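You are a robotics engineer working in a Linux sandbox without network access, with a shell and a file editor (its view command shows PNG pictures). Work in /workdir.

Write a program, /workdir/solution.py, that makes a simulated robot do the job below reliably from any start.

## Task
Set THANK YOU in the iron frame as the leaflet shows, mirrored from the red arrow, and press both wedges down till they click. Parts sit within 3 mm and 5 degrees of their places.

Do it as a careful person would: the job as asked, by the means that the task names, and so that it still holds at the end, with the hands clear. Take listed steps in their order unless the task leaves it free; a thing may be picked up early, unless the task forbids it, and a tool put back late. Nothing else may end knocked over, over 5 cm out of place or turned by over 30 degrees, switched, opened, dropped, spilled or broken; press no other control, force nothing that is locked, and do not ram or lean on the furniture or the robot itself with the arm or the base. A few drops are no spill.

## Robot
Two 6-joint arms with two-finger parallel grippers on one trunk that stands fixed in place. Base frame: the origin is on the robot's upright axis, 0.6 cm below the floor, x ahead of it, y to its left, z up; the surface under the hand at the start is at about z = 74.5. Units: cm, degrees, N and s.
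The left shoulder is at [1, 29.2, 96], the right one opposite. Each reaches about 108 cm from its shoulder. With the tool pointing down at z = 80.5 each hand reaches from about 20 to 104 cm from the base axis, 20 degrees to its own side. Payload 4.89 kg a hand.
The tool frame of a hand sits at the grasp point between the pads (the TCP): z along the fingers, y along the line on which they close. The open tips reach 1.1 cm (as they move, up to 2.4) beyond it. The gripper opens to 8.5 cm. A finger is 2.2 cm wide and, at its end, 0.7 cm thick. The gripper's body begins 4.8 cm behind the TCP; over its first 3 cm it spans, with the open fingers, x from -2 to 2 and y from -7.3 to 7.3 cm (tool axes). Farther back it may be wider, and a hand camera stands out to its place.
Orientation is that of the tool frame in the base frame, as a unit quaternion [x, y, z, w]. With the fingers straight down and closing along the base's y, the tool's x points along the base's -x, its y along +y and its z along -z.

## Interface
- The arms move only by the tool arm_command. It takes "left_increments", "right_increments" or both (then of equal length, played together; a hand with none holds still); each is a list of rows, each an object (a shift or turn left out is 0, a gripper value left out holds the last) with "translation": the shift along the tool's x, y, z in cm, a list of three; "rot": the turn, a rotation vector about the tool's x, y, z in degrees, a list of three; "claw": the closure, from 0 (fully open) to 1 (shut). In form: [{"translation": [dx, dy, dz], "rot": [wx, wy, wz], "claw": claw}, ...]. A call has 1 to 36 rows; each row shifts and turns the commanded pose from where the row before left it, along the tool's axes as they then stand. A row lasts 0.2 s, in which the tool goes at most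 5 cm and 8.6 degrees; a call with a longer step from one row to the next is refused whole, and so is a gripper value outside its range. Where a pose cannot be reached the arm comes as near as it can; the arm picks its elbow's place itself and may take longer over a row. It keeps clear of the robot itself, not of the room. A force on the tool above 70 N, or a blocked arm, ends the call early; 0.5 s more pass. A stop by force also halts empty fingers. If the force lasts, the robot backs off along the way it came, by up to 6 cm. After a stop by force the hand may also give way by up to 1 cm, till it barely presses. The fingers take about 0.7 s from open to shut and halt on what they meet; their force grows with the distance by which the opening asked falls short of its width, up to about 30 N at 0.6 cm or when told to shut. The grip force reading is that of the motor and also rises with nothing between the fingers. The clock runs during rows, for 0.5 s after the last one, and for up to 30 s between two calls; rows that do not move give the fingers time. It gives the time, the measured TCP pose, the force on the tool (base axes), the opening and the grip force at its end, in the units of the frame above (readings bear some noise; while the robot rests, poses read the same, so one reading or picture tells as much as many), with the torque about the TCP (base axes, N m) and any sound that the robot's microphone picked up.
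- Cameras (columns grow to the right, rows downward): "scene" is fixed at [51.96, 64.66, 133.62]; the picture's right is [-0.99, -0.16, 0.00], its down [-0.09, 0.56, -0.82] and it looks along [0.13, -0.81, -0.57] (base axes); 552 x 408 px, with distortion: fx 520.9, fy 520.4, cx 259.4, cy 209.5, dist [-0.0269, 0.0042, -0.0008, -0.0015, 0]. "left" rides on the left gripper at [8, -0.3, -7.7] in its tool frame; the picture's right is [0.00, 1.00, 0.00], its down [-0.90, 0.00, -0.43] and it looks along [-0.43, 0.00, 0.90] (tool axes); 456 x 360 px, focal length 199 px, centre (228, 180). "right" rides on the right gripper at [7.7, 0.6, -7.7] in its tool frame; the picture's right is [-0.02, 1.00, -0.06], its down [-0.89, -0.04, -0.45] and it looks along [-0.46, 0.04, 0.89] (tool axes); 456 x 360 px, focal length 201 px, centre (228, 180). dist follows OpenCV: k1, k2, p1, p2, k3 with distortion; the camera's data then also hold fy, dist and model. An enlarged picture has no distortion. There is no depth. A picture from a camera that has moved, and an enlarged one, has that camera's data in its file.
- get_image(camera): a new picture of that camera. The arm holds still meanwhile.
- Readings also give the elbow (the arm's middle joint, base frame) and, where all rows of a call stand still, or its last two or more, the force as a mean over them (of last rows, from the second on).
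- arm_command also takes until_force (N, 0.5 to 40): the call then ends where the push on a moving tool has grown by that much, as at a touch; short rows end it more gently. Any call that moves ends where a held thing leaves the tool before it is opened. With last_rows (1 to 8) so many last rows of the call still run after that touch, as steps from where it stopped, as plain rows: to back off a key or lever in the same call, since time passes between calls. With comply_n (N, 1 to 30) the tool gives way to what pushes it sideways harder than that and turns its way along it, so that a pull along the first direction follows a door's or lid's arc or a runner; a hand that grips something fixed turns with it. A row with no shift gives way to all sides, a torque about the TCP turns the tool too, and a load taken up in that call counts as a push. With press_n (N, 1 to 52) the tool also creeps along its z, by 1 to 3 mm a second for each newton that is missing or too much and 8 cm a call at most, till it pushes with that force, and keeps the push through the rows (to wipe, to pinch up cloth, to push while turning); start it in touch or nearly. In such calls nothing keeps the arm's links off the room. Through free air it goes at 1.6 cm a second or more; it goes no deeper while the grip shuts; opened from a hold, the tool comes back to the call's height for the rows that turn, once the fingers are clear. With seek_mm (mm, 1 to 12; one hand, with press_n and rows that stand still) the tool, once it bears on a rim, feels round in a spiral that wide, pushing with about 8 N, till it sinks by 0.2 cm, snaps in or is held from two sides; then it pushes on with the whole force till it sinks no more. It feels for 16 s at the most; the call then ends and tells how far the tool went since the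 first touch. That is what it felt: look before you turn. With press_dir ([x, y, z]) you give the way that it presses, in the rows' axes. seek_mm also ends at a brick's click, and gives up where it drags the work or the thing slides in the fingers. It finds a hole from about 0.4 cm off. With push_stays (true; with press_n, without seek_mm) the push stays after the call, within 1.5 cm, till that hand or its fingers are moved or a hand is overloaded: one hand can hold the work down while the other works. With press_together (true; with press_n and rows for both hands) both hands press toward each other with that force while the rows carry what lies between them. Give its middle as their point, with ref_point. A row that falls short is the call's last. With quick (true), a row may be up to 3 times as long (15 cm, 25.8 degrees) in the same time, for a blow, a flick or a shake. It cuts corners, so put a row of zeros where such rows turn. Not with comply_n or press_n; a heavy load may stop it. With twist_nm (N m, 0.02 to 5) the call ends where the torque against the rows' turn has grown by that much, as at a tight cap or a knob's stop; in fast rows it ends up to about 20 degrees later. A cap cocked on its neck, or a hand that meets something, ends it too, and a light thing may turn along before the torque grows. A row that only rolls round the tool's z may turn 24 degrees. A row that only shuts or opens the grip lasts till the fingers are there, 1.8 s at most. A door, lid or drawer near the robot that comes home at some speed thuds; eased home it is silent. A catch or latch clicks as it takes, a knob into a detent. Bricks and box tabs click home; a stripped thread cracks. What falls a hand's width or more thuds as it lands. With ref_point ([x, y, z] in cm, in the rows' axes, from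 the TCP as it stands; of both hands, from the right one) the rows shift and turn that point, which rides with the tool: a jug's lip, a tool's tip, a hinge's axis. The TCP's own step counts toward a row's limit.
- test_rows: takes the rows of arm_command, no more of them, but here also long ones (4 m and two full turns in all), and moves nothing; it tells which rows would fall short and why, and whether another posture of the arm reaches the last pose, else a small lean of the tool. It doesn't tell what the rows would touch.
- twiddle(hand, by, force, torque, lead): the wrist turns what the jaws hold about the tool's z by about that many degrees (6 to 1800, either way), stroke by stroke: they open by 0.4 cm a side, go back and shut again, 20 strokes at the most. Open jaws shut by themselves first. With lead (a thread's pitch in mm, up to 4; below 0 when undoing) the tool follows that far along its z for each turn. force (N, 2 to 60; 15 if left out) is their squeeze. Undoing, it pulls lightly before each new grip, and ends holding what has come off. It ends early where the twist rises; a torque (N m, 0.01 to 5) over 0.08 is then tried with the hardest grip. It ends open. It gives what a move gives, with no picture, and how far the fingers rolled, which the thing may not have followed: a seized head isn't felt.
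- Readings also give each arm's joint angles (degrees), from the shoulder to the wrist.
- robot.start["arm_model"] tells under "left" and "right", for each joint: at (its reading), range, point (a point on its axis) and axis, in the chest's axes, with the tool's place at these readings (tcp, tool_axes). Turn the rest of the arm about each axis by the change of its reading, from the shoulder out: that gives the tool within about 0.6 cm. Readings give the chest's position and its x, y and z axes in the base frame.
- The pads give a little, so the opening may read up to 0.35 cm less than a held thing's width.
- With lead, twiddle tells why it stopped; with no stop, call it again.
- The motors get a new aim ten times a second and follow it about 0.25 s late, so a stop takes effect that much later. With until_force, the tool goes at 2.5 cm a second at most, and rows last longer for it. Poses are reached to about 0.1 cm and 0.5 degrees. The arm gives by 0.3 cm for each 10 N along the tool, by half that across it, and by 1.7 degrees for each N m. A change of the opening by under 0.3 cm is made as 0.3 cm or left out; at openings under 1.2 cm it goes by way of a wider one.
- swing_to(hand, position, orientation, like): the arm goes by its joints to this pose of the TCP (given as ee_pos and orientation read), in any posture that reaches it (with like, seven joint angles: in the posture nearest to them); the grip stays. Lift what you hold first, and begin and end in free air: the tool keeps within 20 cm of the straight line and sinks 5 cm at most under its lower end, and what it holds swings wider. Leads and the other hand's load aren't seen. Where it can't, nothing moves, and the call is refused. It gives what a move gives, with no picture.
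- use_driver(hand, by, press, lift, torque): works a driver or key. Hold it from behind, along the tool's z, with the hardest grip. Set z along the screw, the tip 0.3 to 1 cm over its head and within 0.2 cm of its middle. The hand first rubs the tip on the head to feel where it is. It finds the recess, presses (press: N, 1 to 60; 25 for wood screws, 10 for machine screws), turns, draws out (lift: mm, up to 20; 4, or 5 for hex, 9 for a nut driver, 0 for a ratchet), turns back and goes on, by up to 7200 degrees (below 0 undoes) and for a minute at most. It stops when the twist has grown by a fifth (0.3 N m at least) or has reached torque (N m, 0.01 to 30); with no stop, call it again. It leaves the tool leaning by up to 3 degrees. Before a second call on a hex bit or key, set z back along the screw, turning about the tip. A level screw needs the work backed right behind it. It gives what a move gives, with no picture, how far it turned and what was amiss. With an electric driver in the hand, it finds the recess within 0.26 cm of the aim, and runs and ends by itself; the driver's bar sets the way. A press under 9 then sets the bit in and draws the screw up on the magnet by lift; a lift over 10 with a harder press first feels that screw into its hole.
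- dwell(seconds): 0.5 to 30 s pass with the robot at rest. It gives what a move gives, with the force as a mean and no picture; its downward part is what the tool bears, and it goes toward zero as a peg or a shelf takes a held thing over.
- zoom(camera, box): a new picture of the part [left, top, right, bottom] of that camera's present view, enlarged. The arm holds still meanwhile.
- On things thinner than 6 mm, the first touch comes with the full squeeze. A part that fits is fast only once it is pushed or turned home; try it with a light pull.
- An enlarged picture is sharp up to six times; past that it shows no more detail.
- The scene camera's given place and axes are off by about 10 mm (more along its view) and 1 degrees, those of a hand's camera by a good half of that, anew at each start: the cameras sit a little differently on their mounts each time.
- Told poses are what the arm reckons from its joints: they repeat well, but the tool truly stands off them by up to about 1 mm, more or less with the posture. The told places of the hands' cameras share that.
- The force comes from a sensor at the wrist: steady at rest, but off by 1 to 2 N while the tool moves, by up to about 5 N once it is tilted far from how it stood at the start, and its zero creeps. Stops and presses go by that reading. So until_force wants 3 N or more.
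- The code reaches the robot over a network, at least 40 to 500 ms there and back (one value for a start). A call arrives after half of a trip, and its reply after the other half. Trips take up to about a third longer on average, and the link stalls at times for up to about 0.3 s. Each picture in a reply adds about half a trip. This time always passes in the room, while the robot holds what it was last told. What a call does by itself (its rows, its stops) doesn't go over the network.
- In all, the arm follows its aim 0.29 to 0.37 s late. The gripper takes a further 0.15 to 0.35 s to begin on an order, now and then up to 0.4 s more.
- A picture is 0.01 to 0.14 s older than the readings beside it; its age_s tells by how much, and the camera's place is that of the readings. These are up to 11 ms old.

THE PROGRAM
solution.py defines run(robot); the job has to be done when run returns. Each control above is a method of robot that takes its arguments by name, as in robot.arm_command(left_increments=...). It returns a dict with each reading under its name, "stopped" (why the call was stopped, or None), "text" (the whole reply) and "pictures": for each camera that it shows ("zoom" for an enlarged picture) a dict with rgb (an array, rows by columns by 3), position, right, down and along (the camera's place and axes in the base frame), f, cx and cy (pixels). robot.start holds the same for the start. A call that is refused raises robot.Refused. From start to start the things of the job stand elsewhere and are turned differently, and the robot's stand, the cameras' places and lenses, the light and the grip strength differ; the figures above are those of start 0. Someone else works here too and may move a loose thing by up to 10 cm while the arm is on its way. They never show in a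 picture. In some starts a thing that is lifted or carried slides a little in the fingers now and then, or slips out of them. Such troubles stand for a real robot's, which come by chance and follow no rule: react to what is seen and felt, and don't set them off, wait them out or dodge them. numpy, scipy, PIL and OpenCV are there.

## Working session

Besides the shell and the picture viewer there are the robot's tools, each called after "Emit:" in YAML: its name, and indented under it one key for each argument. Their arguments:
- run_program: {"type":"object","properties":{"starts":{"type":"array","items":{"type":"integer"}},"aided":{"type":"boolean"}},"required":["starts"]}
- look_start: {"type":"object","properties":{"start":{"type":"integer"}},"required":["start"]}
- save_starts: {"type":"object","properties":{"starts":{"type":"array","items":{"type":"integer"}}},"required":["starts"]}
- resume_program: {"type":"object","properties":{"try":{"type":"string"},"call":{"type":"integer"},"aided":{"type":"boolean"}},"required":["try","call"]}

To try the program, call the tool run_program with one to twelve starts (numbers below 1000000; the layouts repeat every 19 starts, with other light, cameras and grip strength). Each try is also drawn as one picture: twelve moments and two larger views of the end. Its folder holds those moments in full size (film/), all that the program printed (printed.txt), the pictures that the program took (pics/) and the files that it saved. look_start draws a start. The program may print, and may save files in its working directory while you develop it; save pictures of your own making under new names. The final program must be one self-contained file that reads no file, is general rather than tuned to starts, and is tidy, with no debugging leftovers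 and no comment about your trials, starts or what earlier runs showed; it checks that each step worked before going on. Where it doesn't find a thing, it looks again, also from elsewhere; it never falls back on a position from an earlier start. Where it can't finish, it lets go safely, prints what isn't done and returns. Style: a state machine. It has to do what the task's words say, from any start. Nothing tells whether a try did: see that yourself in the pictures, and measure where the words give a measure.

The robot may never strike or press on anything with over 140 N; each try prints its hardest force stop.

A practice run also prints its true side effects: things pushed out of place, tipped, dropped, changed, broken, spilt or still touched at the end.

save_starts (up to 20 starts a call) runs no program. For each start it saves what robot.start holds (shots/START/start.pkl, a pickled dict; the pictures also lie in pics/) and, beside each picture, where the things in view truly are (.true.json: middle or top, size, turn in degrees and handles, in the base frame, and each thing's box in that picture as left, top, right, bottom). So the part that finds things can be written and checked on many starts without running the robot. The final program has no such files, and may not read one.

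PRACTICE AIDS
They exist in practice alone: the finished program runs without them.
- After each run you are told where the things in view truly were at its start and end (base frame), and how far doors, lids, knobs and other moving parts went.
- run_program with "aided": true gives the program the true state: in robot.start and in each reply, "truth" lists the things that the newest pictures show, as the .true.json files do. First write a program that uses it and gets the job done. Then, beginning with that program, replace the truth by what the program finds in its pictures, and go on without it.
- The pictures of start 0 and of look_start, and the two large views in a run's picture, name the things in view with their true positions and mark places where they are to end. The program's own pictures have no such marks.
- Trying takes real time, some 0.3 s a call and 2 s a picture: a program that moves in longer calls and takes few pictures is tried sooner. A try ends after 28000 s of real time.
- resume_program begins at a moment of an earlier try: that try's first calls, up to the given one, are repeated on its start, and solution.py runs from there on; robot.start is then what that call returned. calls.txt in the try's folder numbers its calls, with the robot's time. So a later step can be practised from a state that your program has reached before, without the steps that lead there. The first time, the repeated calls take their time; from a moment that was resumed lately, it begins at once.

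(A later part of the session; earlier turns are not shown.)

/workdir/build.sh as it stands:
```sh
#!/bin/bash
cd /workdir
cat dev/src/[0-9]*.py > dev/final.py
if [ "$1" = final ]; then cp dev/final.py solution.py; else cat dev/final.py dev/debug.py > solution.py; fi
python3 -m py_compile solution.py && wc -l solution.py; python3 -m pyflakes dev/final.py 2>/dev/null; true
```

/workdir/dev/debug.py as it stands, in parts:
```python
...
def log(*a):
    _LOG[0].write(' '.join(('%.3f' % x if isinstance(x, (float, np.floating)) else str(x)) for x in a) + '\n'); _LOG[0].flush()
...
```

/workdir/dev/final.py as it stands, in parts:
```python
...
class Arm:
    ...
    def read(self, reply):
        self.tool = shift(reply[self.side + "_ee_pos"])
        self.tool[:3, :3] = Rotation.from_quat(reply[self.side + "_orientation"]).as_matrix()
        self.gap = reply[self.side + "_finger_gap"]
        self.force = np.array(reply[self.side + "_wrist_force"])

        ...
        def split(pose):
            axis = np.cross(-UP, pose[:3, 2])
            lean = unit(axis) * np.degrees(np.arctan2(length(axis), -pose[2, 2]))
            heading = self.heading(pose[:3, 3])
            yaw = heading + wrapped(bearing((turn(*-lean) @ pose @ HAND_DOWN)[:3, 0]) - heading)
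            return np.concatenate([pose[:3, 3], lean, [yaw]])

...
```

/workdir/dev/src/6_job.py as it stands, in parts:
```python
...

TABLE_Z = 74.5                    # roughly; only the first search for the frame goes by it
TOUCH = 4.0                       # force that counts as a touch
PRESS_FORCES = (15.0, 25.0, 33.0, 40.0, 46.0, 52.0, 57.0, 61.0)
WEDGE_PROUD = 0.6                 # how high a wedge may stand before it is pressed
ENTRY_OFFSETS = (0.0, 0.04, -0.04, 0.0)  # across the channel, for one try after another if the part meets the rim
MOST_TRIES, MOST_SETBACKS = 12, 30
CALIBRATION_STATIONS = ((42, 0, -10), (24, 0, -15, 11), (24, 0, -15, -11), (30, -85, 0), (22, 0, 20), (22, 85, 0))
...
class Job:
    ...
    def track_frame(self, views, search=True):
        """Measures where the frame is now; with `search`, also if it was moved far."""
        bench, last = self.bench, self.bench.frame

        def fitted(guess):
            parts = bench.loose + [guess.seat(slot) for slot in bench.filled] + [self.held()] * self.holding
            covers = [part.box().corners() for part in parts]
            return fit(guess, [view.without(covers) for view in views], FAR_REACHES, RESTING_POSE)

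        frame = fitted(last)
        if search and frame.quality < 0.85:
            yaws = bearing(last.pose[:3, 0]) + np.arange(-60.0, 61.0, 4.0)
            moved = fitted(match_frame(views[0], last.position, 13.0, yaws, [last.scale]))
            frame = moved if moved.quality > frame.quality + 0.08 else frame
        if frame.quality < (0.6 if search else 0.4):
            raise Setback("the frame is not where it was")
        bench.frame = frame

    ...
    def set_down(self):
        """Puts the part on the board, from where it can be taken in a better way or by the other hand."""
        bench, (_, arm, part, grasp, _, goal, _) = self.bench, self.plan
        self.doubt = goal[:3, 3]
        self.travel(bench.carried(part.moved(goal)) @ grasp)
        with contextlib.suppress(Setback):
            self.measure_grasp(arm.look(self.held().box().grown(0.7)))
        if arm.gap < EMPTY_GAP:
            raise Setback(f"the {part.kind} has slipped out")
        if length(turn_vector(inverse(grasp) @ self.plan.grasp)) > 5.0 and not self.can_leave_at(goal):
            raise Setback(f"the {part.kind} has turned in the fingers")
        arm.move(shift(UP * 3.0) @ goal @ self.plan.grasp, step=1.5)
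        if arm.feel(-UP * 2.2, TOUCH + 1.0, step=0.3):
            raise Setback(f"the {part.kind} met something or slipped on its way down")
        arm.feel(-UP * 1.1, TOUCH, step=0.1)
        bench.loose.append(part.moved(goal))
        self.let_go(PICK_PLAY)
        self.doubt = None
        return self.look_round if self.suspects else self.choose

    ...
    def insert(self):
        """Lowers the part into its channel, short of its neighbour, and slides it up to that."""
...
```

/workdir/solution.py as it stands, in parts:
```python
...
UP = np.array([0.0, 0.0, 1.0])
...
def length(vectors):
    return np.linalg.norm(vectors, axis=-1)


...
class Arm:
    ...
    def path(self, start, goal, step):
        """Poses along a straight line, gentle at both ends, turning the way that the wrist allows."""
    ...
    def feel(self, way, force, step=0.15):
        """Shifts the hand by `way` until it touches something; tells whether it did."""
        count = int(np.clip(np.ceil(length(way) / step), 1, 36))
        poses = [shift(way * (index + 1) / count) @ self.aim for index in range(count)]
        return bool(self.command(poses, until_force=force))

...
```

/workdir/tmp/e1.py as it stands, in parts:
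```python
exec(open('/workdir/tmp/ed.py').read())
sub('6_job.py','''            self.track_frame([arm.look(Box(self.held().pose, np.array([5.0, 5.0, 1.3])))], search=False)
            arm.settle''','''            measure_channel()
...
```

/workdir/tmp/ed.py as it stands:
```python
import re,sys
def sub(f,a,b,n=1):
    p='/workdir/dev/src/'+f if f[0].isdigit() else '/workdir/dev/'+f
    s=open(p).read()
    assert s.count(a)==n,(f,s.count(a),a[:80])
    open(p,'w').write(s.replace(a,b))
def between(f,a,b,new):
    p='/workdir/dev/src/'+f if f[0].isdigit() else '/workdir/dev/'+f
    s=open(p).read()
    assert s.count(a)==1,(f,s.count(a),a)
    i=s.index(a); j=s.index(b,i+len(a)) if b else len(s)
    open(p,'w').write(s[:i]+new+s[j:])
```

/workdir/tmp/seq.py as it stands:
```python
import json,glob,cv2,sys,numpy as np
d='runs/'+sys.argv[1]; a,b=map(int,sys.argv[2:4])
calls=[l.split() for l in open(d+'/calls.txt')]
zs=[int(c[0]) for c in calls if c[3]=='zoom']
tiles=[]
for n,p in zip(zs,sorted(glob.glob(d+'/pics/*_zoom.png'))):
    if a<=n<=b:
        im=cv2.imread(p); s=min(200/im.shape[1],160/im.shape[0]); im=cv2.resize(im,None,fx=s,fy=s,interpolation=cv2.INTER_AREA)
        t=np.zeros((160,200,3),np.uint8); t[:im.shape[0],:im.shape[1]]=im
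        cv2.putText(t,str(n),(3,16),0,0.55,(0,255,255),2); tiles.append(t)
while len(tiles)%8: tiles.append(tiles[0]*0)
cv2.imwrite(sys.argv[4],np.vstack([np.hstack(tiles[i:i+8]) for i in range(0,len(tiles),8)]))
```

Emit:
run_program:
  starts: [61,62,69,70,74,75,25,34]

```text
start 61: the program ran to its end; ended at 922 s after 421 calls; force stops 0; side effects: none; picture: runs/041_start61/film.png
truly, at the start (base frame, cm): letter t block middle [61.3, -29.5, 75.6], turned 116.0 degrees; letter h block middle [76.4, 35.4, 75.6], turned 178.0 degrees; letter a block middle [75.5, -31.0, 75.6], turned 136.0 degrees; letter n block middle [54.7, 5.3, 75.6], turned -97.0 degrees; letter k block middle [80.9, -1.8, 75.3], turned -35.0 degrees; letter y block middle [81.9, 14.6, 75.2], turned -101.0 degrees; letter o block middle [61.1, -20.2, 75.6], turned 45.0 degrees; letter u block middle [50.2, 14.5, 74.8], turned 129.0 degrees; sprig block middle [58.9, 30.7, 75.6], turned 161.0 degrees; brass wedge middle [52.5, -2.9, 75.5], turned 1.0 degrees; brass wedge middle [80.9, -8.7, 74.6], turned -17.0 degrees; letter e block middle [65.3, -11.4, 75.6], turned -95.0 degrees; letter l block middle [74.7, 20.8, 75.6], turned -88.0 degrees; iron type frame middle [66.2, 4.9, 75.2], turned -93.0 degrees; green project board middle [65.8, 4.9, 74.1], turned -93.0 degrees
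truly, at the end (base frame, cm): letter t block middle [68.5, -2.0, 76.1], turned -93.0 degrees; letter h block middle [68.6, 0.5, 76.1], turned 87.0 degrees; letter a block middle [68.8, 3.4, 76.1], turned -93.0 degrees; letter n block middle [69.0, 6.5, 76.1], turned -93.0 degrees; letter k block middle [69.2, 9.4, 76.1], turned -93.0 degrees; letter y block middle [63.2, -1.6, 76.1], turned -94.0 degrees; letter o block middle [63.4, 1.3, 76.1], turned -93.0 degrees; letter u block middle [63.6, 4.3, 76.1], turned -93.0 degrees; sprig block middle [63.9, 8.4, 76.1], turned -93.0 degrees; brass wedge middle [69.3, 11.6, 76.0], turned -92.0 degrees; brass wedge middle [64.1, 11.9, 76.0], turned -92.0 degrees
Setback in pick: the K does not lie as it did
THANK YOU is set, and both wedges have clicked.

start 62: the program ran to its end; ended at 911 s after 465 calls; force stops 0; side effects: none; picture: runs/041_start62/film.png
truly, at the start (base frame, cm): letter t block middle [35.7, -68.8, 75.0], turned -60.0 degrees; letter h block middle [39.3, -63.2, 75.0], turned 5.0 degrees; letter a block middle [52.0, -15.8, 75.0], turned 122.0 degrees; letter n block middle [51.3, -60.9, 75.0], turned -53.0 degrees; letter k block middle [72.8, -24.7, 75.0], turned 127.0 degrees; letter y block middle [33.4, -61.4, 75.0], turned 12.0 degrees; letter o block middle [55.6, -55.1, 75.0], turned 158.0 degrees; letter u block middle [58.3, -14.0, 75.0], turned 56.0 degrees; sprig block middle [72.4, -17.1, 75.0], turned 24.0 degrees; brass wedge middle [34.8, -35.6, 74.0], turned -45.0 degrees; brass wedge middle [34.7, -50.2, 74.9], turned 88.0 degrees; letter l block middle [65.9, -30.2, 75.0], turned -116.0 degrees; iron type frame middle [51.5, -39.8, 74.6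], turned -121.0 degrees; green project board middle [51.1, -39.5, 73.5], turned -121.0 degrees
truly, at the end (base frame, cm): letter t block middle [50.4, -47.0, 75.5], turned -121.0 degrees; letter h block middle [51.7, -44.9, 75.5], turned -121.0 degrees; letter a block middle [53.1, -42.3, 75.5], turned -121.0 degrees; letter n block middle [54.8, -39.6, 75.5], turned -121.0 degrees; letter k block middle [56.3, -37.1, 75.5], turned -121.0 degrees; letter y block middle [45.8, -44.2, 75.5], turned -121.0 degrees; letter o block middle [47.3, -41.7, 75.5], turned 59.0 degrees; letter u block middle [48.9, -39.0, 75.5], turned -121.0 degrees; sprig block middle [51.0, -35.5, 75.5], turned -121.0 degrees; brass wedge middle [57.5, -35.1, 75.4], turned 59.0 degrees; brass wedge middle [52.8, -32.4, 75.4], turned -120.0 degrees; letter e block middle [43.5, -53.2, 74.9], turned -123.0 degrees; iron type frame middle [51.5, -39.8, 74.6], turned -121.0 degrees; green project board middle [51.1, -39.5, 73.5], turned -121.0 degrees
Setback in bring: stopped in row 9 (right hand): the held thing left the tool; the commanded pose is now the measured one
Setback in set_down: stopped in row 21 (right hand): the held thing left the tool; the commanded pose is now the measured one
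THANK YOU is set, and both wedges have clicked.

start 69: the program ran to its end; ended at 948 s after 470 calls; force stops 0; side effects: none; picture: runs/041_start69/film.png
truly, at the start (base frame, cm): letter t block middle [58.3, 3.8, 75.7], turned -16.0 degrees; letter h block middle [75.7, -1.5, 75.7], turned 4.0 degrees; letter a block middle [81.4, 6.8, 75.7], turned 63.0 degrees; letter n block middle [53.2, -49.1, 75.7], turned -156.0 degrees; letter k block middle [57.9, -5.1, 75.7], turned -157.0 degrees; letter y block middle [52.9, -42.3, 75.7], turned -135.0 degrees; letter o block middle [70.3, -58.9, 75.0], turned -179.0 degrees; letter u block middle [82.8, -16.4, 75.6], turned 136.0 degrees; sprig block middle [50.3, -20.0, 75.6], turned -74.0 degrees; brass wedge middle [80.7, -34.0, 74.7], turned -9.0 degrees; brass wedge middle [78.8, -26.6, 75.6], turned 9.0 degrees; letter e block middle [62.9, -35.0, 75.9], turned -106.0 degrees; letter l block middle [78.1, -6.7, 75.9], turned -99.0 degrees; iron type frame middle [66.7, -19.9, 75.4], turned -104.0 degrees; green project board middle [66.3, -19.8, 74.2], turned -104.0 degrees; greeting leaflet middle [95.2, -27.1, 87.1], turned -104.0 degrees
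truly, at the end (base frame, cm): letter t block middle [67.7, -27.0, 76.2], turned -104.0 degrees; letter h block middle [68.3, -24.6, 76.2], turned -104.0 degrees; letter a block middle [69.1, -21.8, 76.2], turned -104.0 degrees; letter n block middle [69.7, -18.8, 76.2], turned 76.0 degrees; letter k block middle [70.5, -16.0, 76.2], turned -104.0 degrees; letter y block middle [62.6, -25.6, 76.2], turned -104.0 degrees; letter o block middle [63.4, -22.8, 76.2], turned 76.0 degrees; letter u block middle [64.1, -19.9, 76.2], turned -104.0 degrees; sprig block middle [65.1, -16.0, 76.2], turned -104.0 degrees; brass wedge middle [66.0, -12.5, 76.1], turned 76.0 degrees; brass wedge middle [71.1, -13.8, 76.1], turned -105.0 degrees
Setback in pick: the K does not lie as it did
Setback in pick: stopped in row 6 (right hand): the held thing left the tool; the commanded pose is now the measured one
Setback in set_down: stopped in row 8 (right hand): the held thing left the tool; the commanded pose is now the measured one
Setback in set_down: the wedge met something or slipped on its way down
Setback in look_round: stopped in row 6 (right hand): the held thing left the tool; the commanded pose is now the measured one
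THANK YOU is set, and both wedges have clicked.

start 70: the program ran to its end; ended at 687 s after 378 calls; force stops 0; side effects: none; picture: runs/041_start70/film.png
truly, at the start (base frame, cm): letter t block middle [48.3, -8.9, 75.2], turned -115.0 degrees; letter h block middle [72.5, -6.3, 75.2], turned -45.0 degrees; letter a block middle [65.7, 42.7, 75.2], turned -164.0 degrees; letter n block middle [58.1, 28.6, 75.2], turned -159.0 degrees; letter k block middle [74.4, 16.7, 74.9], turned 63.0 degrees; letter y block middle [57.8, 48.0, 75.2], turned 56.0 degrees; letter o block middle [75.4, 4.7, 74.9], turned 58.0 degrees; letter u block middle [71.2, 31.0, 75.2], turned 142.0 degrees; sprig block middle [42.6, 28.3, 75.2], turned -101.0 degrees; brass wedge middle [52.3, -16.4, 75.1], turned 164.0 degrees; brass wedge middle [58.0, -8.0, 75.1], turned -142.0 degrees; letter e block middle [60.0, -3.0, 75.2], turned -88.0 degrees; letter l block middle [65.4, 30.2, 75.1], turned -81.0 degrees; iron type frame middle [58.8, 13.3, 74.8], turned -86.0 degrees; green project board middle [58.3, 13.2, 73.6], turned -86.0 degrees
truly, at the end (base frame, cm): letter t block middle [62.3, 6.0, 75.8], turned -86.0 degrees; letter h block middle [62.2, 8.8, 75.8], turned 94.0 degrees; letter a block middle [61.8, 12.0, 75.8], turned -86.0 degrees; letter n block middle [61.7, 15.4, 75.8], turned 94.0 degrees; letter k block middle [61.4, 18.6, 75.8], turned -86.0 degrees; letter y block middle [56.4, 5.6, 75.8], turned -86.0 degrees; letter o block middle [56.3, 8.8, 75.8], turned -86.0 degrees; letter u block middle [56.0, 12.2, 75.8], turned -86.0 degrees; sprig block middle [55.7, 16.6, 75.8], turned -86.0 degrees; brass wedge middle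 [55.4, 20.6, 75.7], turned 92.0 degrees; brass wedge middle [61.3, 21.0, 75.6], turned 94.0 degrees; beech feed block middle [51.7, 86.4, 75.9], turned -79.0 degrees
THANK YOU is set, and both wedges have clicked.

start 74: the program ran to its end; ended at 729 s after 378 calls; force stops 0; side effects: none; picture: runs/041_start74/film.png
truly, at the start (base frame, cm): letter t block middle [67.0, -43.7, 76.7], turned -49.0 degrees; letter h block middle [58.8, -24.7, 76.7], turned -21.0 degrees; letter a block middle [56.8, -18.6, 76.7], turned 19.0 degrees; letter n block middle [72.8, 20.7, 75.9], turned 114.0 degrees; letter k block middle [83.4, -6.3, 76.7], turned -140.0 degrees; letter y block middle [73.5, -38.2, 76.7], turned -81.0 degrees; letter o block middle [84.6, 0.4, 76.7], turned -68.0 degrees; letter u block middle [81.4, 10.5, 76.7], turned -43.0 degrees; sprig block middle [62.4, 16.2, 76.7], turned -159.0 degrees; brass wedge middle [80.1, -41.3, 76.6], turned 4.0 degrees; brass wedge middle [52.8, -46.0, 76.6], turned 84.0 degrees; letter e block middle [68.0, -31.5, 76.6], turned -100.0 degrees; letter l block middle [79.9, -1.7, 76.6], turned -93.0 degrees; iron type frame middle [70.1, -16.0, 76.3], turned -98.0 degrees; green project board middle [69.6, -16.0, 75.1], turned -98.0 degrees
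truly, at the end (base frame, cm): letter t block middle [72.1, -23.9, 77.2], turned -98.0 degrees; letter h block middle [72.4, -21.1, 77.2], turned -98.0 degrees; letter a block middle [72.8, -17.9, 77.2], turned -98.0 degrees; letter n block middle [73.3, -14.5, 77.2], turned 82.0 degrees; letter k block middle [73.7, -11.3, 77.2], turned -98.0 degrees; letter y block middle [66.2, -23.0, 77.2], turned -98.0 degrees; letter o block middle [66.6, -19.8, 77.2], turned -98.0 degrees; letter u block middle [67.1, -16.4, 77.2], turned -98.0 degrees; sprig block middle [67.7, -12.0, 77.2], turned -98.0 degrees; brass wedge middle [68.2, -8.0, 77.1], turned -97.0 degrees; brass wedge middle [74.1, -8.8, 77.1], turned -98.0 degrees
Setback in pick: the T does not lie as it did
THANK YOU is set, and both wedges have clicked.

start 75: the program ran to its end; ended at 694 s after 390 calls; force stops 0; side effects: none; picture: runs/041_start75/film.png
truly, at the start (base frame, cm): letter t block middle [53.7, -37.6, 75.7], turned 111.0 degrees; letter h block middle [91.3, -5.3, 75.4], turned 12.0 degrees; letter a block middle [52.0, -45.3, 75.7], turned 103.0 degrees; letter n block middle [77.7, -58.4, 75.7], turned -95.0 degrees; letter k block middle [63.4, -1.3, 75.7], turned -47.0 degrees; letter y block middle [74.5, 8.7, 75.7], turned -99.0 degrees; letter o block middle [63.9, -46.7, 75.7], turned 7.0 degrees; letter u block middle [59.3, -53.7, 75.7], turned -51.0 degrees; sprig block middle [60.1, -14.3, 75.7], turned -54.0 degrees; brass wedge middle [85.9, -22.1, 75.6], turned -29.0 degrees; brass wedge middle [80.5, -40.8, 75.6], turned -105.0 degrees; letter l block middle [82.5, -9.9, 75.6], turned -97.0 degrees; iron type frame middle [71.4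, -24.3, 75.3], turned -102.0 degrees; green project board middle [71.0, -24.2, 74.1], turned -102.0 degrees; letter e block middle [68.0, -40.4, 75.6], turned -104.0 degrees
truly, at the end (base frame, cm): letter t block middle [72.7, -32.0, 76.2], turned -102.0 degrees; letter h block middle [73.3, -29.4, 76.2], turned -102.0 degrees; letter a block middle [73.9, -26.4, 76.2], turned -102.0 degrees; letter n block middle [74.5, -23.1, 76.2], turned -102.0 degrees; letter k block middle [75.2, -20.2, 76.2], turned -102.0 degrees; letter y block middle [67.3, -30.8, 76.2], turned -102.0 degrees; letter o block middle [67.9, -27.8, 76.2], turned -102.0 degrees; letter u block middle [68.6, -24.6, 76.2], turned -102.0 degrees; sprig block middle [69.4, -20.5, 76.2], turned -102.0 degrees; brass wedge middle [70.2, -16.7, 76.1], turned -102.0 degrees; brass wedge middle [75.7, -17.8, 76.1], turned -102.0 degrees
Setback in bring: the wedge cannot be put in as it is held
THANK YOU is set, and both wedges have clicked.

start 25: the program ran to its end; ended at 718 s after 403 calls; force stops 0; side effects: none; picture: runs/041_start25/film.png
truly, at the start (base frame, cm): letter t block middle [83.6, -26.4, 74.7], turned 38.0 degrees; letter h block middle [50.4, 35.5, 75.3], turned -115.0 degrees; letter a block middle [62.5, 36.3, 75.4], turned 73.0 degrees; letter n block middle [52.8, 22.1, 75.2], turned 61.0 degrees; letter k block middle [58.5, 14.3, 75.4], turned -10.0 degrees; letter y block middle [55.2, 26.5, 75.4], turned -126.0 degrees; letter o block middle [61.4, -1.0, 75.4], turned 107.0 degrees; letter u block middle [81.0, 22.2, 75.4], turned -39.0 degrees; sprig block middle [60.1, 7.2, 75.4], turned 139.0 degrees; brass wedge middle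 [68.5, -14.3, 75.3], turned 26.0 degrees; brass wedge middle [86.1, -2.8, 75.3], turned -153.0 degrees; letter l block middle [76.4, 25.7, 75.5], turned -73.0 degrees; letter e block middle [75.3, -6.0, 75.4], turned -80.0 degrees; iron type frame middle [72.0, 9.0, 75.1], turned -78.0 degrees; green project board middle [71.6, 8.9, 73.9], turned -78.0 degrees
truly, at the end (base frame, cm): letter t block middle [76.4, 2.6, 75.9], turned -78.0 degrees; letter h block middle [75.8, 5.2, 75.9], turned -78.0 degrees; letter a block middle [75.2, 8.2, 75.9], turned -78.0 degrees; letter n block middle [74.5, 11.4, 75.9], turned -77.0 degrees; letter k block middle [73.8, 14.5, 75.9], turned -78.0 degrees; letter y block middle [70.8, 1.5, 75.9], turned -78.0 degrees; letter o block middle [70.2, 4.5, 75.9], turned 102.0 degrees; letter u block middle [69.5, 7.7, 75.9], turned -78.0 degrees; sprig block middle [68.6, 11.9, 75.9], turned -78.0 degrees; brass wedge middle [73.3, 16.9, 75.8], turned -78.0 degrees; brass wedge middle [67.8, 15.7, 75.9], turned 101.0 degrees; beech feed block middle [51.9, 77.8, 75.9], turned -69.0 degrees
Setback in pick: the A does not lie as it did
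Setback in press: the frame is not where it was
THANK YOU is set, and both wedges have clicked.

start 34: the program ran to its end; ended at 771 s after 410 calls; force stops 0; side effects: none; picture: runs/041_start34/film.png
truly, at the start (base frame, cm): letter t block middle [46.3, -8.7, 75.3], turned -134.0 degrees; letter h block middle [43.9, 29.8, 75.3], turned 111.0 degrees; letter a block middle [74.5, -25.1, 75.3], turned 68.0 degrees; letter n block middle [72.4, 15.9, 75.6], turned 65.0 degrees; letter k block middle [45.5, 16.2, 75.5], turned -124.0 degrees; letter y block middle [75.6, 27.2, 74.8], turned 108.0 degrees; letter o block middle [71.3, -4.9, 75.6], turned -99.0 degrees; letter u block middle [48.0, 21.4, 75.6], turned 157.0 degrees; sprig block middle [47.8, 37.1, 75.6], turned -139.0 degrees; brass wedge middle [53.0, -17.1, 75.5], turned -9.0 degrees; brass wedge middle [77.0, -12.5, 75.1], turned -52.0 degrees; letter l block middle [67.4, 24.9, 75.6], turned -82.0 degrees; iron type frame middle [60.8, 9.1, 75.2], turned -87.0 degrees; letter e block middle [61.6, -6.5, 75.6], turned -89.0 degrees; green project board middle [60.3, 9.0, 74.0], turned -87.0 degrees; greeting leaflet middle [90.1, 10.5, 86.9], turned -87.0 degrees
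truly, at the end (base frame, cm): letter t block middle [63.9, 2.2, 76.1], turned -87.0 degrees; letter h block middle [63.8, 4.8, 76.1], turned -87.0 degrees; letter a block middle [63.6, 7.9, 76.1], turned -87.0 degrees; letter n block middle [63.5, 11.1, 76.1], turned -87.0 degrees; letter k block middle [63.4, 14.1, 76.1], turned -87.0 degrees; letter y block middle [58.3, 2.0, 76.1], turned -87.0 degrees; letter o block middle [58.3, 5.0, 76.1], turned 93.0 degrees; letter u block middle [58.1, 8.3, 76.1], turned -88.0 degrees; sprig block middle [57.8, 12.5, 76.1], turned -88.0 degrees; brass wedge middle [63.2, 16.5, 76.0], turned -87.0 degrees; brass wedge middle [57.7, 16.2, 76.0], turned -88.0 degrees
Setback in pick: stopped in row 6 (right hand): the held thing left the tool; the commanded pose is now the measured one
THANK YOU is set, and both wedges have clicked.
```

```bash
cd /workdir && python3 - <<'E'
import glob,re
for f in sorted(glob.glob('runs/041*/log.txt')):
    t=open(f).read()
    for b in re.split(r'\n(?=\[)',t):
        if b.startswith('[insert') and b.count('settle')>1:
            print(f); print('\n'.join(l[:120] for l in b.split('\n') if 'frame q' not in l))
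    assert 'blocked' not in t and 'hardest' not in t
E
show(){ n=$(grep -n -m1 "$2" runs/$1/log.txt | cut -d: -f1); echo "===== $1"; sed -n "$((n-$3)),$((n+$4))p" runs/$1/log.txt | cut -c1-170; }; show 041_start69 "met something" 14 12; show 041_start75 "cannot be put" 10 3; show 041_start25 "frame is not where" 6 10
```

```text
runs/041_start25/log.txt
[insert] #169 t=342 pic=70 cpu=37
    feel False way 1.60 went 1.53 F [-0.2 -0.2 -0.2] [-0.57  0.04  1.31]
    settle 4 [ 0.04  0.01 -0.01] [-0.07  0.03 -0.  ]
    feel True way 1.15 went 0.08 F [-0.5 -0.3 -0.4] [-0.57  0.01  1.3 ]
    feel True way 1.07 went 0.05 F [-0.1 -0.4 -0.5] [-0.58 -0.01  1.25]
    settle 7 [-0.04  0.01  0.02] [-0.21 -0.15 -0.  ]
    feel True way 1.12 went 0.03 F [ 0.2  0.4 -0.2] [-0.5   0.09  1.34]
    feel False way 1.11 went 1.06 F [-2.4 -0.8  0.1] [-0.54 -0.02  0.29]
    feel False way 0.57 went 0.49 F [-2.4  0.3 -0.5] [-0.05  0.01  0.3 ]
runs/041_start34/log.txt
[insert] #159 t=338 pic=63 cpu=38
    feel False way 1.60 went 1.61 F [-0.8  0.8  0.5] [-0.51  0.01  1.22]
    settle 7 [0.06 0.01 0.04] [-0.09  0.14 -0.16]
    feel True way 1.32 went 0.30 F [-1.4  0.3  0.5] [-0.64 -0.02  1.02]
    feel True way 1.02 went 0.01 F [-1.5  0.5  0.5] [-0.63 -0.02  1.02]
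    settle 6 [0.05 0.02 0.08] [-0.08 -0.02  0.41]
    feel True way 1.28 went 0.19 F [-0.9  0.5  0.8] [-0.61  0.1   1.09]
    feel True way 1.09 went 0.01 F [-1.   0.5  1.5] [-0.62  0.1   1.09]
    settle 6 [ 0.04 -0.02  0.01] [-0.08 -0.02 -0.16]
    feel False way 1.35 went 1.37 F [-0.8  0.1  1. ] [-0.58 -0.06 -0.02]
    feel False way 0.61 went 0.59 F [-0.5  0.5 -0.6] [ 0.01 -0.06  0.  ]
runs/041_start75/log.txt
[insert] #262 t=479 pic=88 cpu=42
    feel False way 1.60 went 1.64 F [-0.4 -0.4  0.3] [-0.56  0.02  1.27]
    settle 1 [0.03 0.01 0.04] [-0.22  0.22 -0.29]
    feel True way 1.12 went 0.29 F [-0.7  0.3  1.1] [-0.6   0.04  1.04]
    feel True way 0.83 went 0.04 F [-0.6 -0.1  0.8] [-0.59  0.02  1.01]
    settle 2 [ 0.02 -0.02  0.06] [ 0.32 -0.09 -0.13]
    feel False way 1.10 went 1.04 F [-0.9  0.5  0.1] [-0.58  0.03  0.27]
    feel False way 0.61 went 0.50 F [-0.3  3.6  0.6] [-0.09  0.01  0.32]
===== 041_start69
    mismatch measure_grasp wedge 0.114 q 0.463 pic 132 in frame [14.18  8.55  4.85]
    mismatch measure_grasp wedge 0.124 q 0.472 pic 132 in frame [14.15  8.56  4.78]
    mismatch measure_grasp wedge 0.204 q 0.436 pic 132 in frame [14.05  8.58  4.36]
    mismatch measure_grasp wedge 0.135 q 0.490 pic 132 in frame [14.01  8.57  4.48]
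    mismatch measure_grasp wedge 0.317 q 0.254 pic 132 in frame [14.07  8.58  5.38]
    mismatch measure_grasp wedge 0.282 q 0.275 pic 132 in frame [13.94  8.55  4.98]
    mismatch measure_grasp wedge 0.141 q 0.397 pic 132 in frame [14.36  8.53  5.23]
    mismatch measure_grasp wedge 0.126 q 0.444 pic 132 in frame [14.2   8.55  4.89]
    mismatch measure_grasp wedge 0.237 q 0.000 pic 132 in frame [14.45  8.58  4.45]
    mismatch measure_grasp wedge 0.216 q 0.000 pic 132 in frame [14.18  8.59  4.07]
    mismatch measure_grasp wedge 0.112 q 0.603 pic 132 in frame [14.51  8.54  5.57]
    mismatch measure_grasp wedge 0.205 q 0.540 pic 132 in frame [13.76  8.57  5.05]
    grasp change [ 0.42 -0.04 -0.5 ] [ 0.    5.08 -0.05] gap 1.72/1.72
    feel True way 2.20 went 2.02 F [2.8 1.1 1.1] 
PRINT Setback in set_down: the wedge met something or slipped on its way down
[recover] #391 t=777 pic=132 cpu=91
[look_round] #393 t=781 pic=132 cpu=91
    carry 1 stations; load in board [[14.1, 9.3, 8.1], [-4.2, -2.7, 26.3]] half [33.9  14.65  0.39]
      #394 {'stopped': 'stopped in row 6 (right hand): the held thing left the tool; the commanded pose is now the measur
PRINT Setback in look_round: stopped in row 6 (right hand): the held thing left the tool; the commanded pose is now the measured one
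[recover] #394 t=782 pic=132 cpu=91
[look_round] #395 t=784 pic=132 cpu=91
    frame q 0.917 moved [-0.   -0.03  0.02] 0.009 pic 134
    recognise 2 wedge 0.091 0.125 [ 75.12 -36.05  76.38] tilt 90 pic 138
[pick] #411 t=814 pic=140 cpu=104 wedge right 19.171 STOP [ 75.12 -36.05  76.38] [0.   2.29 0.  ] [ 69.28  69.28 -69.28]
    mismatch rate wedge 0.048 q 0.804 pic 141 in frame [13.69 11.93  0.12]
    feel False way 2.66 went 2.68 F [-0.7 -0.4 -0.5] 
===== 041_start75
    mismatch measure_grasp wedge 0.089 q 0.631 pic 99 in frame [-10.12   2.68   4.88]
    mismatch measure_grasp wedge 0.087 q 0.607 pic 99 in frame [-10.13   2.68   4.86]
    mismatch measure_grasp wedge 0.074 q 0.588 pic 99 in frame [-10.93   2.75   4.01]
    mismatch measure_grasp wedge 0.073 q 0.583 pic 99 in frame [-10.94   2.75   3.99]
    mismatch measure_grasp wedge 0.076 q 0.583 pic 99 in frame [-10.94   2.75   4.  ]
    mismatch measure_grasp wedge 0.080 q 0.548 pic 99 in frame [-10.94   2.74   3.96]
    mismatch measure_grasp wedge 0.091 q 0.556 pic 99 in frame [-10.73   2.7    4.34]
    mismatch measure_grasp wedge 0.601 q 0.000 pic 99 in frame [-10.05   2.69   3.76]
    grasp change [-0.24 -0.07  0.36] [ 0.   11.66 -0.02] gap 3.41/3.41
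    frame q 0.875 moved [ 0.01  0.04 -0.  ] -0.015 pic 100
PRINT Setback in bring: the wedge cannot be put in as it is held
[recover] #311 t=563 pic=100 cpu=45
[unload] #313 t=566 pic=100 cpu=45
[set_down] #313 t=566 pic=100 cpu=45
===== 041_start25
    feel True way 1.67 went 1.41 F [ 2.4 -2.1 -1.5] [-0.02 -0.03  0.45]
    feel True way 0.26 went 0.05 F [ 1.1 -1.1 -1.2] [-0.07 -0.04  0.48]
[check_seat] #378 t=666 pic=114 cpu=43
    mismatch rate wedge 0.017 q 0.868 pic 115 in frame [-7.43 -2.84  0.03]
    seated wedge True [-0.01 -0.02  0.03] [-0.    0.   -1.36]
[press] #379 t=666 pic=115 cpu=43
PRINT Setback in press: the frame is not where it was
[recover] #382 t=675 pic=116 cpu=44
[look_round] #382 t=675 pic=116 cpu=44
    frame q 0.910 moved [0.06 0.16 0.01] 0.039 pic 118
[press] #390 t=690 pic=120 cpu=44
    frame q 0.618 moved [ 0.01 -0.02  0.07] -0.056 pic 121
    feel True way 1.70 went 1.25 F [1.3 0.  0.1] 
      #396 {'heard': 'snap'}
[inspect] #397 t=704 pic=121 cpu=44
    frame q 0.820 moved [ 0.01 -0.01 -0.02] 0.060 pic 123
    mismatch rate T 0.116 q 0.757 pic 123 in frame [ 7.2   2.78 -0.03]
```

```bash
cd /workdir && python3 - <<'E'
import glob,re,collections,numpy as np
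q=collections.defaultdict(list); fails=collections.Counter()
for f in sorted(glob.glob('runs/0[234]*/log.txt')):
    if f<'runs/029': continue
    st=None
    for l in open(f):
        if l.startswith('['): st=l[1:l.index(']')]
        if l.startswith('    frame q'): q[st].append(float(l.split()[2]))
for f in sorted(glob.glob('runs/0[234]*/printed.txt')):
    if f<'runs/029': continue
    for l in open(f):
        if l.startswith('Setback'): fails[re.sub(r'row \d+ \(\w+ hand\)|the (T|H|A|N|K|Y|O|U|sprig|wedge) ','',l.strip())[:75]]+=1
for k,v in q.items(): print(k,len(v),np.sort(v)[:10],np.median(v))
for k,v in fails.most_common(): print(v,k)
E
grep -H "heard" runs/0[34]*/log.txt | grep -v snap | cut -c1-200; python3 tmp/seq.py 041_start25 370 400 tmp/a.png
```

```text
survey 42 [0.846 0.847 0.857 0.859 0.866 0.867 0.869 0.869 0.871 0.873] 0.9595
bring 465 [0.647 0.66  0.672 0.7   0.701 0.73  0.732 0.74  0.744 0.747] 0.892
insert 476 [0.633 0.674 0.699 0.711 0.736 0.741 0.75  0.75  0.753 0.756] 0.894
recover 29 [0.772 0.834 0.845 0.85  0.869 0.874 0.875 0.885 0.9   0.909] 0.948
inspect 99 [0.693 0.759 0.766 0.82  0.833 0.844 0.845 0.873 0.882 0.9  ] 0.951
press 83 [0.618 0.702 0.769 0.788 0.794 0.807 0.818 0.82  0.821 0.832] 0.898
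look_round 66 [0.771 0.795 0.81  0.826 0.828 0.833 0.835 0.836 0.839 0.841] 0.9435
36 Setback in pick: does not lie as it did
22 Setback in pick: the right hand does not get to its pose
18 Setback in bring: stopped in : the held thing left the tool; the commanded 
12 Setback in bring: TEST SETBACK WHILE HOLDING
10 Setback in pick: stopped in : the held thing left the tool; the commanded p
7 Setback in set_down: stopped in : the held thing left the tool; the command
3 Setback in insert: the frame is not where it was
3 Setback in check_seat: does not seem to sit in its place
2 Setback in pick: the fingers did not get hold of the wedge
2 Setback in bring: cannot be put in as it is held
2 Setback in set_down: met something or slipped on its way down
1 Setback in bring: TEST DROP at [-5.28  7.7   0.  ]
1 Setback in bring: TEST DROP at [-0.98  1.18  0.  ]
1 Setback in bring: TEST DROP at [-7.33  6.48  0.  ]
1 Setback in bring: TEST DROP at [ 9.04 -7.04  0.  ]
1 Setback in bring: TEST DROP at [ 7.76 -2.64 -0.  ]
1 Setback in bring: TEST DROP at [-11.85  -2.35   0.  ]
1 Setback in bring: TEST DROP at [-4.63  5.94  0.  ]
1 Setback in bring: TEST DROP at [-5.95 -5.86  0.  ]
1 Setback in bring: TEST DROP at [3.58 1.08 0.  ]
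1 Setback in bring: TEST DROP at [ 0.5  -1.97  0.  ]
1 Setback in bring: TEST DROP at [-3.8  -7.19  0.  ]
1 Setback in bring: TEST DROP at [-11.09  -6.05   0.  ]
1 Setback in bring: TEST DROP at [ 2.29 -0.73  0.  ]
1 Setback in bring: TEST DROP at [ 9.87 -2.32  0.  ]
1 Setback in bring: TEST DROP at [ 9.4  -6.55  0.  ]
1 Setback in bring: TEST DROP at [-2.18 -4.34  0.  ]
1 Setback in bring: TEST DROP at [ 7.87 -0.34  0.  ]
1 Setback in set_down: met something over the board
1 Setback in pick: the fingers did not get hold of the K
1 Setback in bring: TEST DROP at [-10.2    6.92   0.  ]
1 Setback in bring: TEST DROP at [ 7.69 -0.18  0.  ]
1 Setback in bring: TEST DROP at [ 7.99 -1.81  0.  ]
1 Setback in bring: TEST DROP at [-3.41 -2.99 -0.  ]
1 Setback in bring: TEST DROP at [-8.67 -3.51  0.  ]
1 Setback in bring: TEST DROP at [-11.97   3.23  -0.  ]
1 Setback in pick: the fingers did not get hold of the A
1 Setback in recover: the right hand does not get to its pose
1 Setback in press: the frame is not where it was
1 Setback in look_round: stopped in : the held thing left the tool; the comma
```

View /workdir/tmp/a.png

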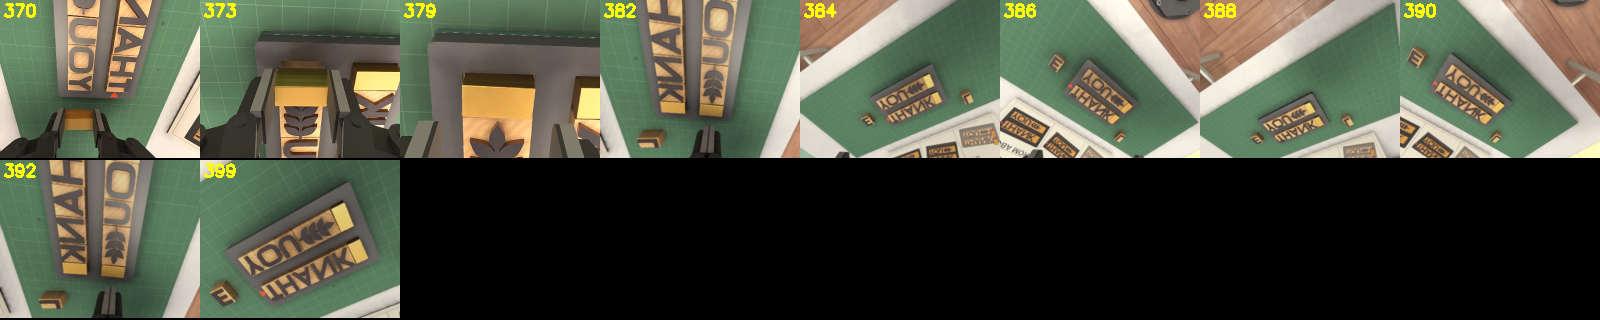

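```bash
cd /workdir && python3 - <<'E'
import sys; sys.path.insert(0,'tmp')
from ed import *
sub('6_job.py','''        if frame.quality < (0.6 if search else 0.4):
''','''        if frame.quality < (0.4 if length(frame.position - last.position) < 0.3 else 0.6):
''')
sub('6_job.py','arm.feel(-UP * 2.2, TOUCH + 1.0, step=0.3)','arm.feel(-UP * 1.9, TOUCH + 1.0, step=0.3)')
sub('6_job.py','arm.feel(-UP * 1.1, TOUCH, step=0.1)','arm.feel(-UP * 1.4, TOUCH, step=0.1)')
between('6_job.py','TABLE_Z = 74.5','MOST_TRIES, MOST','''TABLE_Z = 74.5                           # roughly; only the first search for the frame goes by it
TOUCH = 4.0                              # force that counts as a touch
WEDGE_PROUD = 0.6                        # how high a wedge may stand before it is pressed
ENTRY_OFFSETS = (0.0, 0.04, -0.04, 0.0)  # across the channel, one after another while the part meets the rim
PRESS_FORCES = (15.0, 25.0, 33.0, 40.0, 46.0, 52.0, 57.0, 61.0)
''')
E
./build.sh final; cp solution.py dev/versions/v042.py; awk 'length>120' solution.py; diff dev/versions/v037.py solution.py; grep -n "open(\|pickle\|truth" solution.py
```

```text
1821 solution.py
824a825
> TRIM_GAIN = 0.7                        # below 1, since the joints move in small steps and would hunt
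989,991c990,992
<         for _ in range(5):
<             miss, error = goal[:3, 3] - self.position, goal @ inverse(self.tool)
<             if abs(miss @ goal[:3, 1]) < 0.02 and length(miss) < 0.12 and length(turn_vector(error)) < 0.4:
---
>         for slack in np.linspace(1.0, 2.0, 14):
>             miss, twist = goal[:3, 3] - self.position, turn_vector(goal @ inverse(self.tool))
>             if abs(miss @ goal[:3, 1]) < 0.02 * slack and length(miss) < 0.12 and length(twist) < 0.4 * slack:
993c994
<             self.command([placed(error @ self.aim, self.aim[:3, 3] + miss)] * 2)
---
>             self.command([placed(turn(*TRIM_GAIN * twist) @ self.aim, self.aim[:3, 3] + TRIM_GAIN * miss)] * 2)
1058a1060,1061
> WRIST_RADIUS = 7.0
> WRIST_HEADROOM = 6.0                # kept free under the forearm's end, which swings out over the side tables
1123,1124c1126,1128
<         points = np.concatenate([carry_all(tools, spheres[:, :3]), wrist[:, None], joint[:, None]], axis=1)
<         radii = np.append(spheres[:, 3], (7.0, 7.0))
---
>         joints = np.stack([wrist, joint, joint - UP * WRIST_HEADROOM], axis=1)
>         points = np.concatenate([carry_all(tools, spheres[:, :3]), joints], axis=1)
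>         radii = np.append(spheres[:, 3], [WRIST_RADIUS] * 3)
1288,1289c1292,1295
< TABLE_Z = 74.5                    # roughly; only the first search for the frame goes by it
< TOUCH = 4.0                       # force that counts as a touch
---
> TABLE_Z = 74.5                           # roughly; only the first search for the frame goes by it
> TOUCH = 4.0                              # force that counts as a touch
> WEDGE_PROUD = 0.6                        # how high a wedge may stand before it is pressed
> ENTRY_OFFSETS = (0.0, 0.04, -0.04, 0.0)  # across the channel, one after another while the part meets the rim
1291d1296
< WEDGE_PROUD = 0.6                 # how high a wedge may stand before it is pressed
1391c1396
<         if frame.quality < (0.6 if search else 0.4):
---
>         if frame.quality < (0.4 if length(frame.position - last.position) < 0.3 else 0.6):
1467a1473,1477
>     def can_leave_at(self, pose):
>         """Whether hand and arm have room to leave the part at this pose, held as it is."""
>         costs = self.bench.grasp_costs(self.plan.part, pose, only(self.plan), in_frame=bool(self.plan.slot), margin=0.0)
>         return np.isfinite(costs[self.arms.index(self.arm), 0])
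> 
1618a1629,1630
>         if length(turn_vector(inverse(grasp) @ self.plan.grasp)) > 5.0 and not self.can_leave_at(goal):
>             raise Setback(f"the {part.kind} has turned in the fingers")
1620c1632
<         if arm.feel(-UP * 2.2, TOUCH + 1.0, step=0.3):
---
>         if arm.feel(-UP * 1.9, TOUCH + 1.0, step=0.3):
1622c1634
<         arm.feel(-UP * 1.1, TOUCH, step=0.1)
---
>         arm.feel(-UP * 1.4, TOUCH, step=0.1)
1637,1638c1649
<         costs = bench.grasp_costs(self.plan.part, self.seat(), only(self.plan), in_frame=True, margin=0.0)
<         if np.isinf(costs[self.arms.index(arm), 0]):
---
>         if not self.can_leave_at(self.seat()):
1653a1665,1667
>         def outside():
>             return height() > depth - 0.2
> 
1661,1665c1675,1681
<             arm.settle(entry())
<             for force in (TOUCH, 2 * TOUCH):
<                 if height() > depth - 0.2:
<                     arm.feel(-UP * (height() - drop), force, step=0.1)
<             if height() > depth - 0.2:
---
>             for aside in ENTRY_OFFSETS:
>                 if outside():
>                     arm.settle(shift(aside * bench.frame.pose[:3, 1]) @ entry())
>                     arm.feel(-UP * (height() - drop), TOUCH, step=0.1)
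>                 if outside():
>                     arm.feel(-UP * (height() - drop), 2 * TOUCH, step=0.1)
>             if outside():
1669c1685
<         if height() > depth - 0.2:
---
>         if outside():
```

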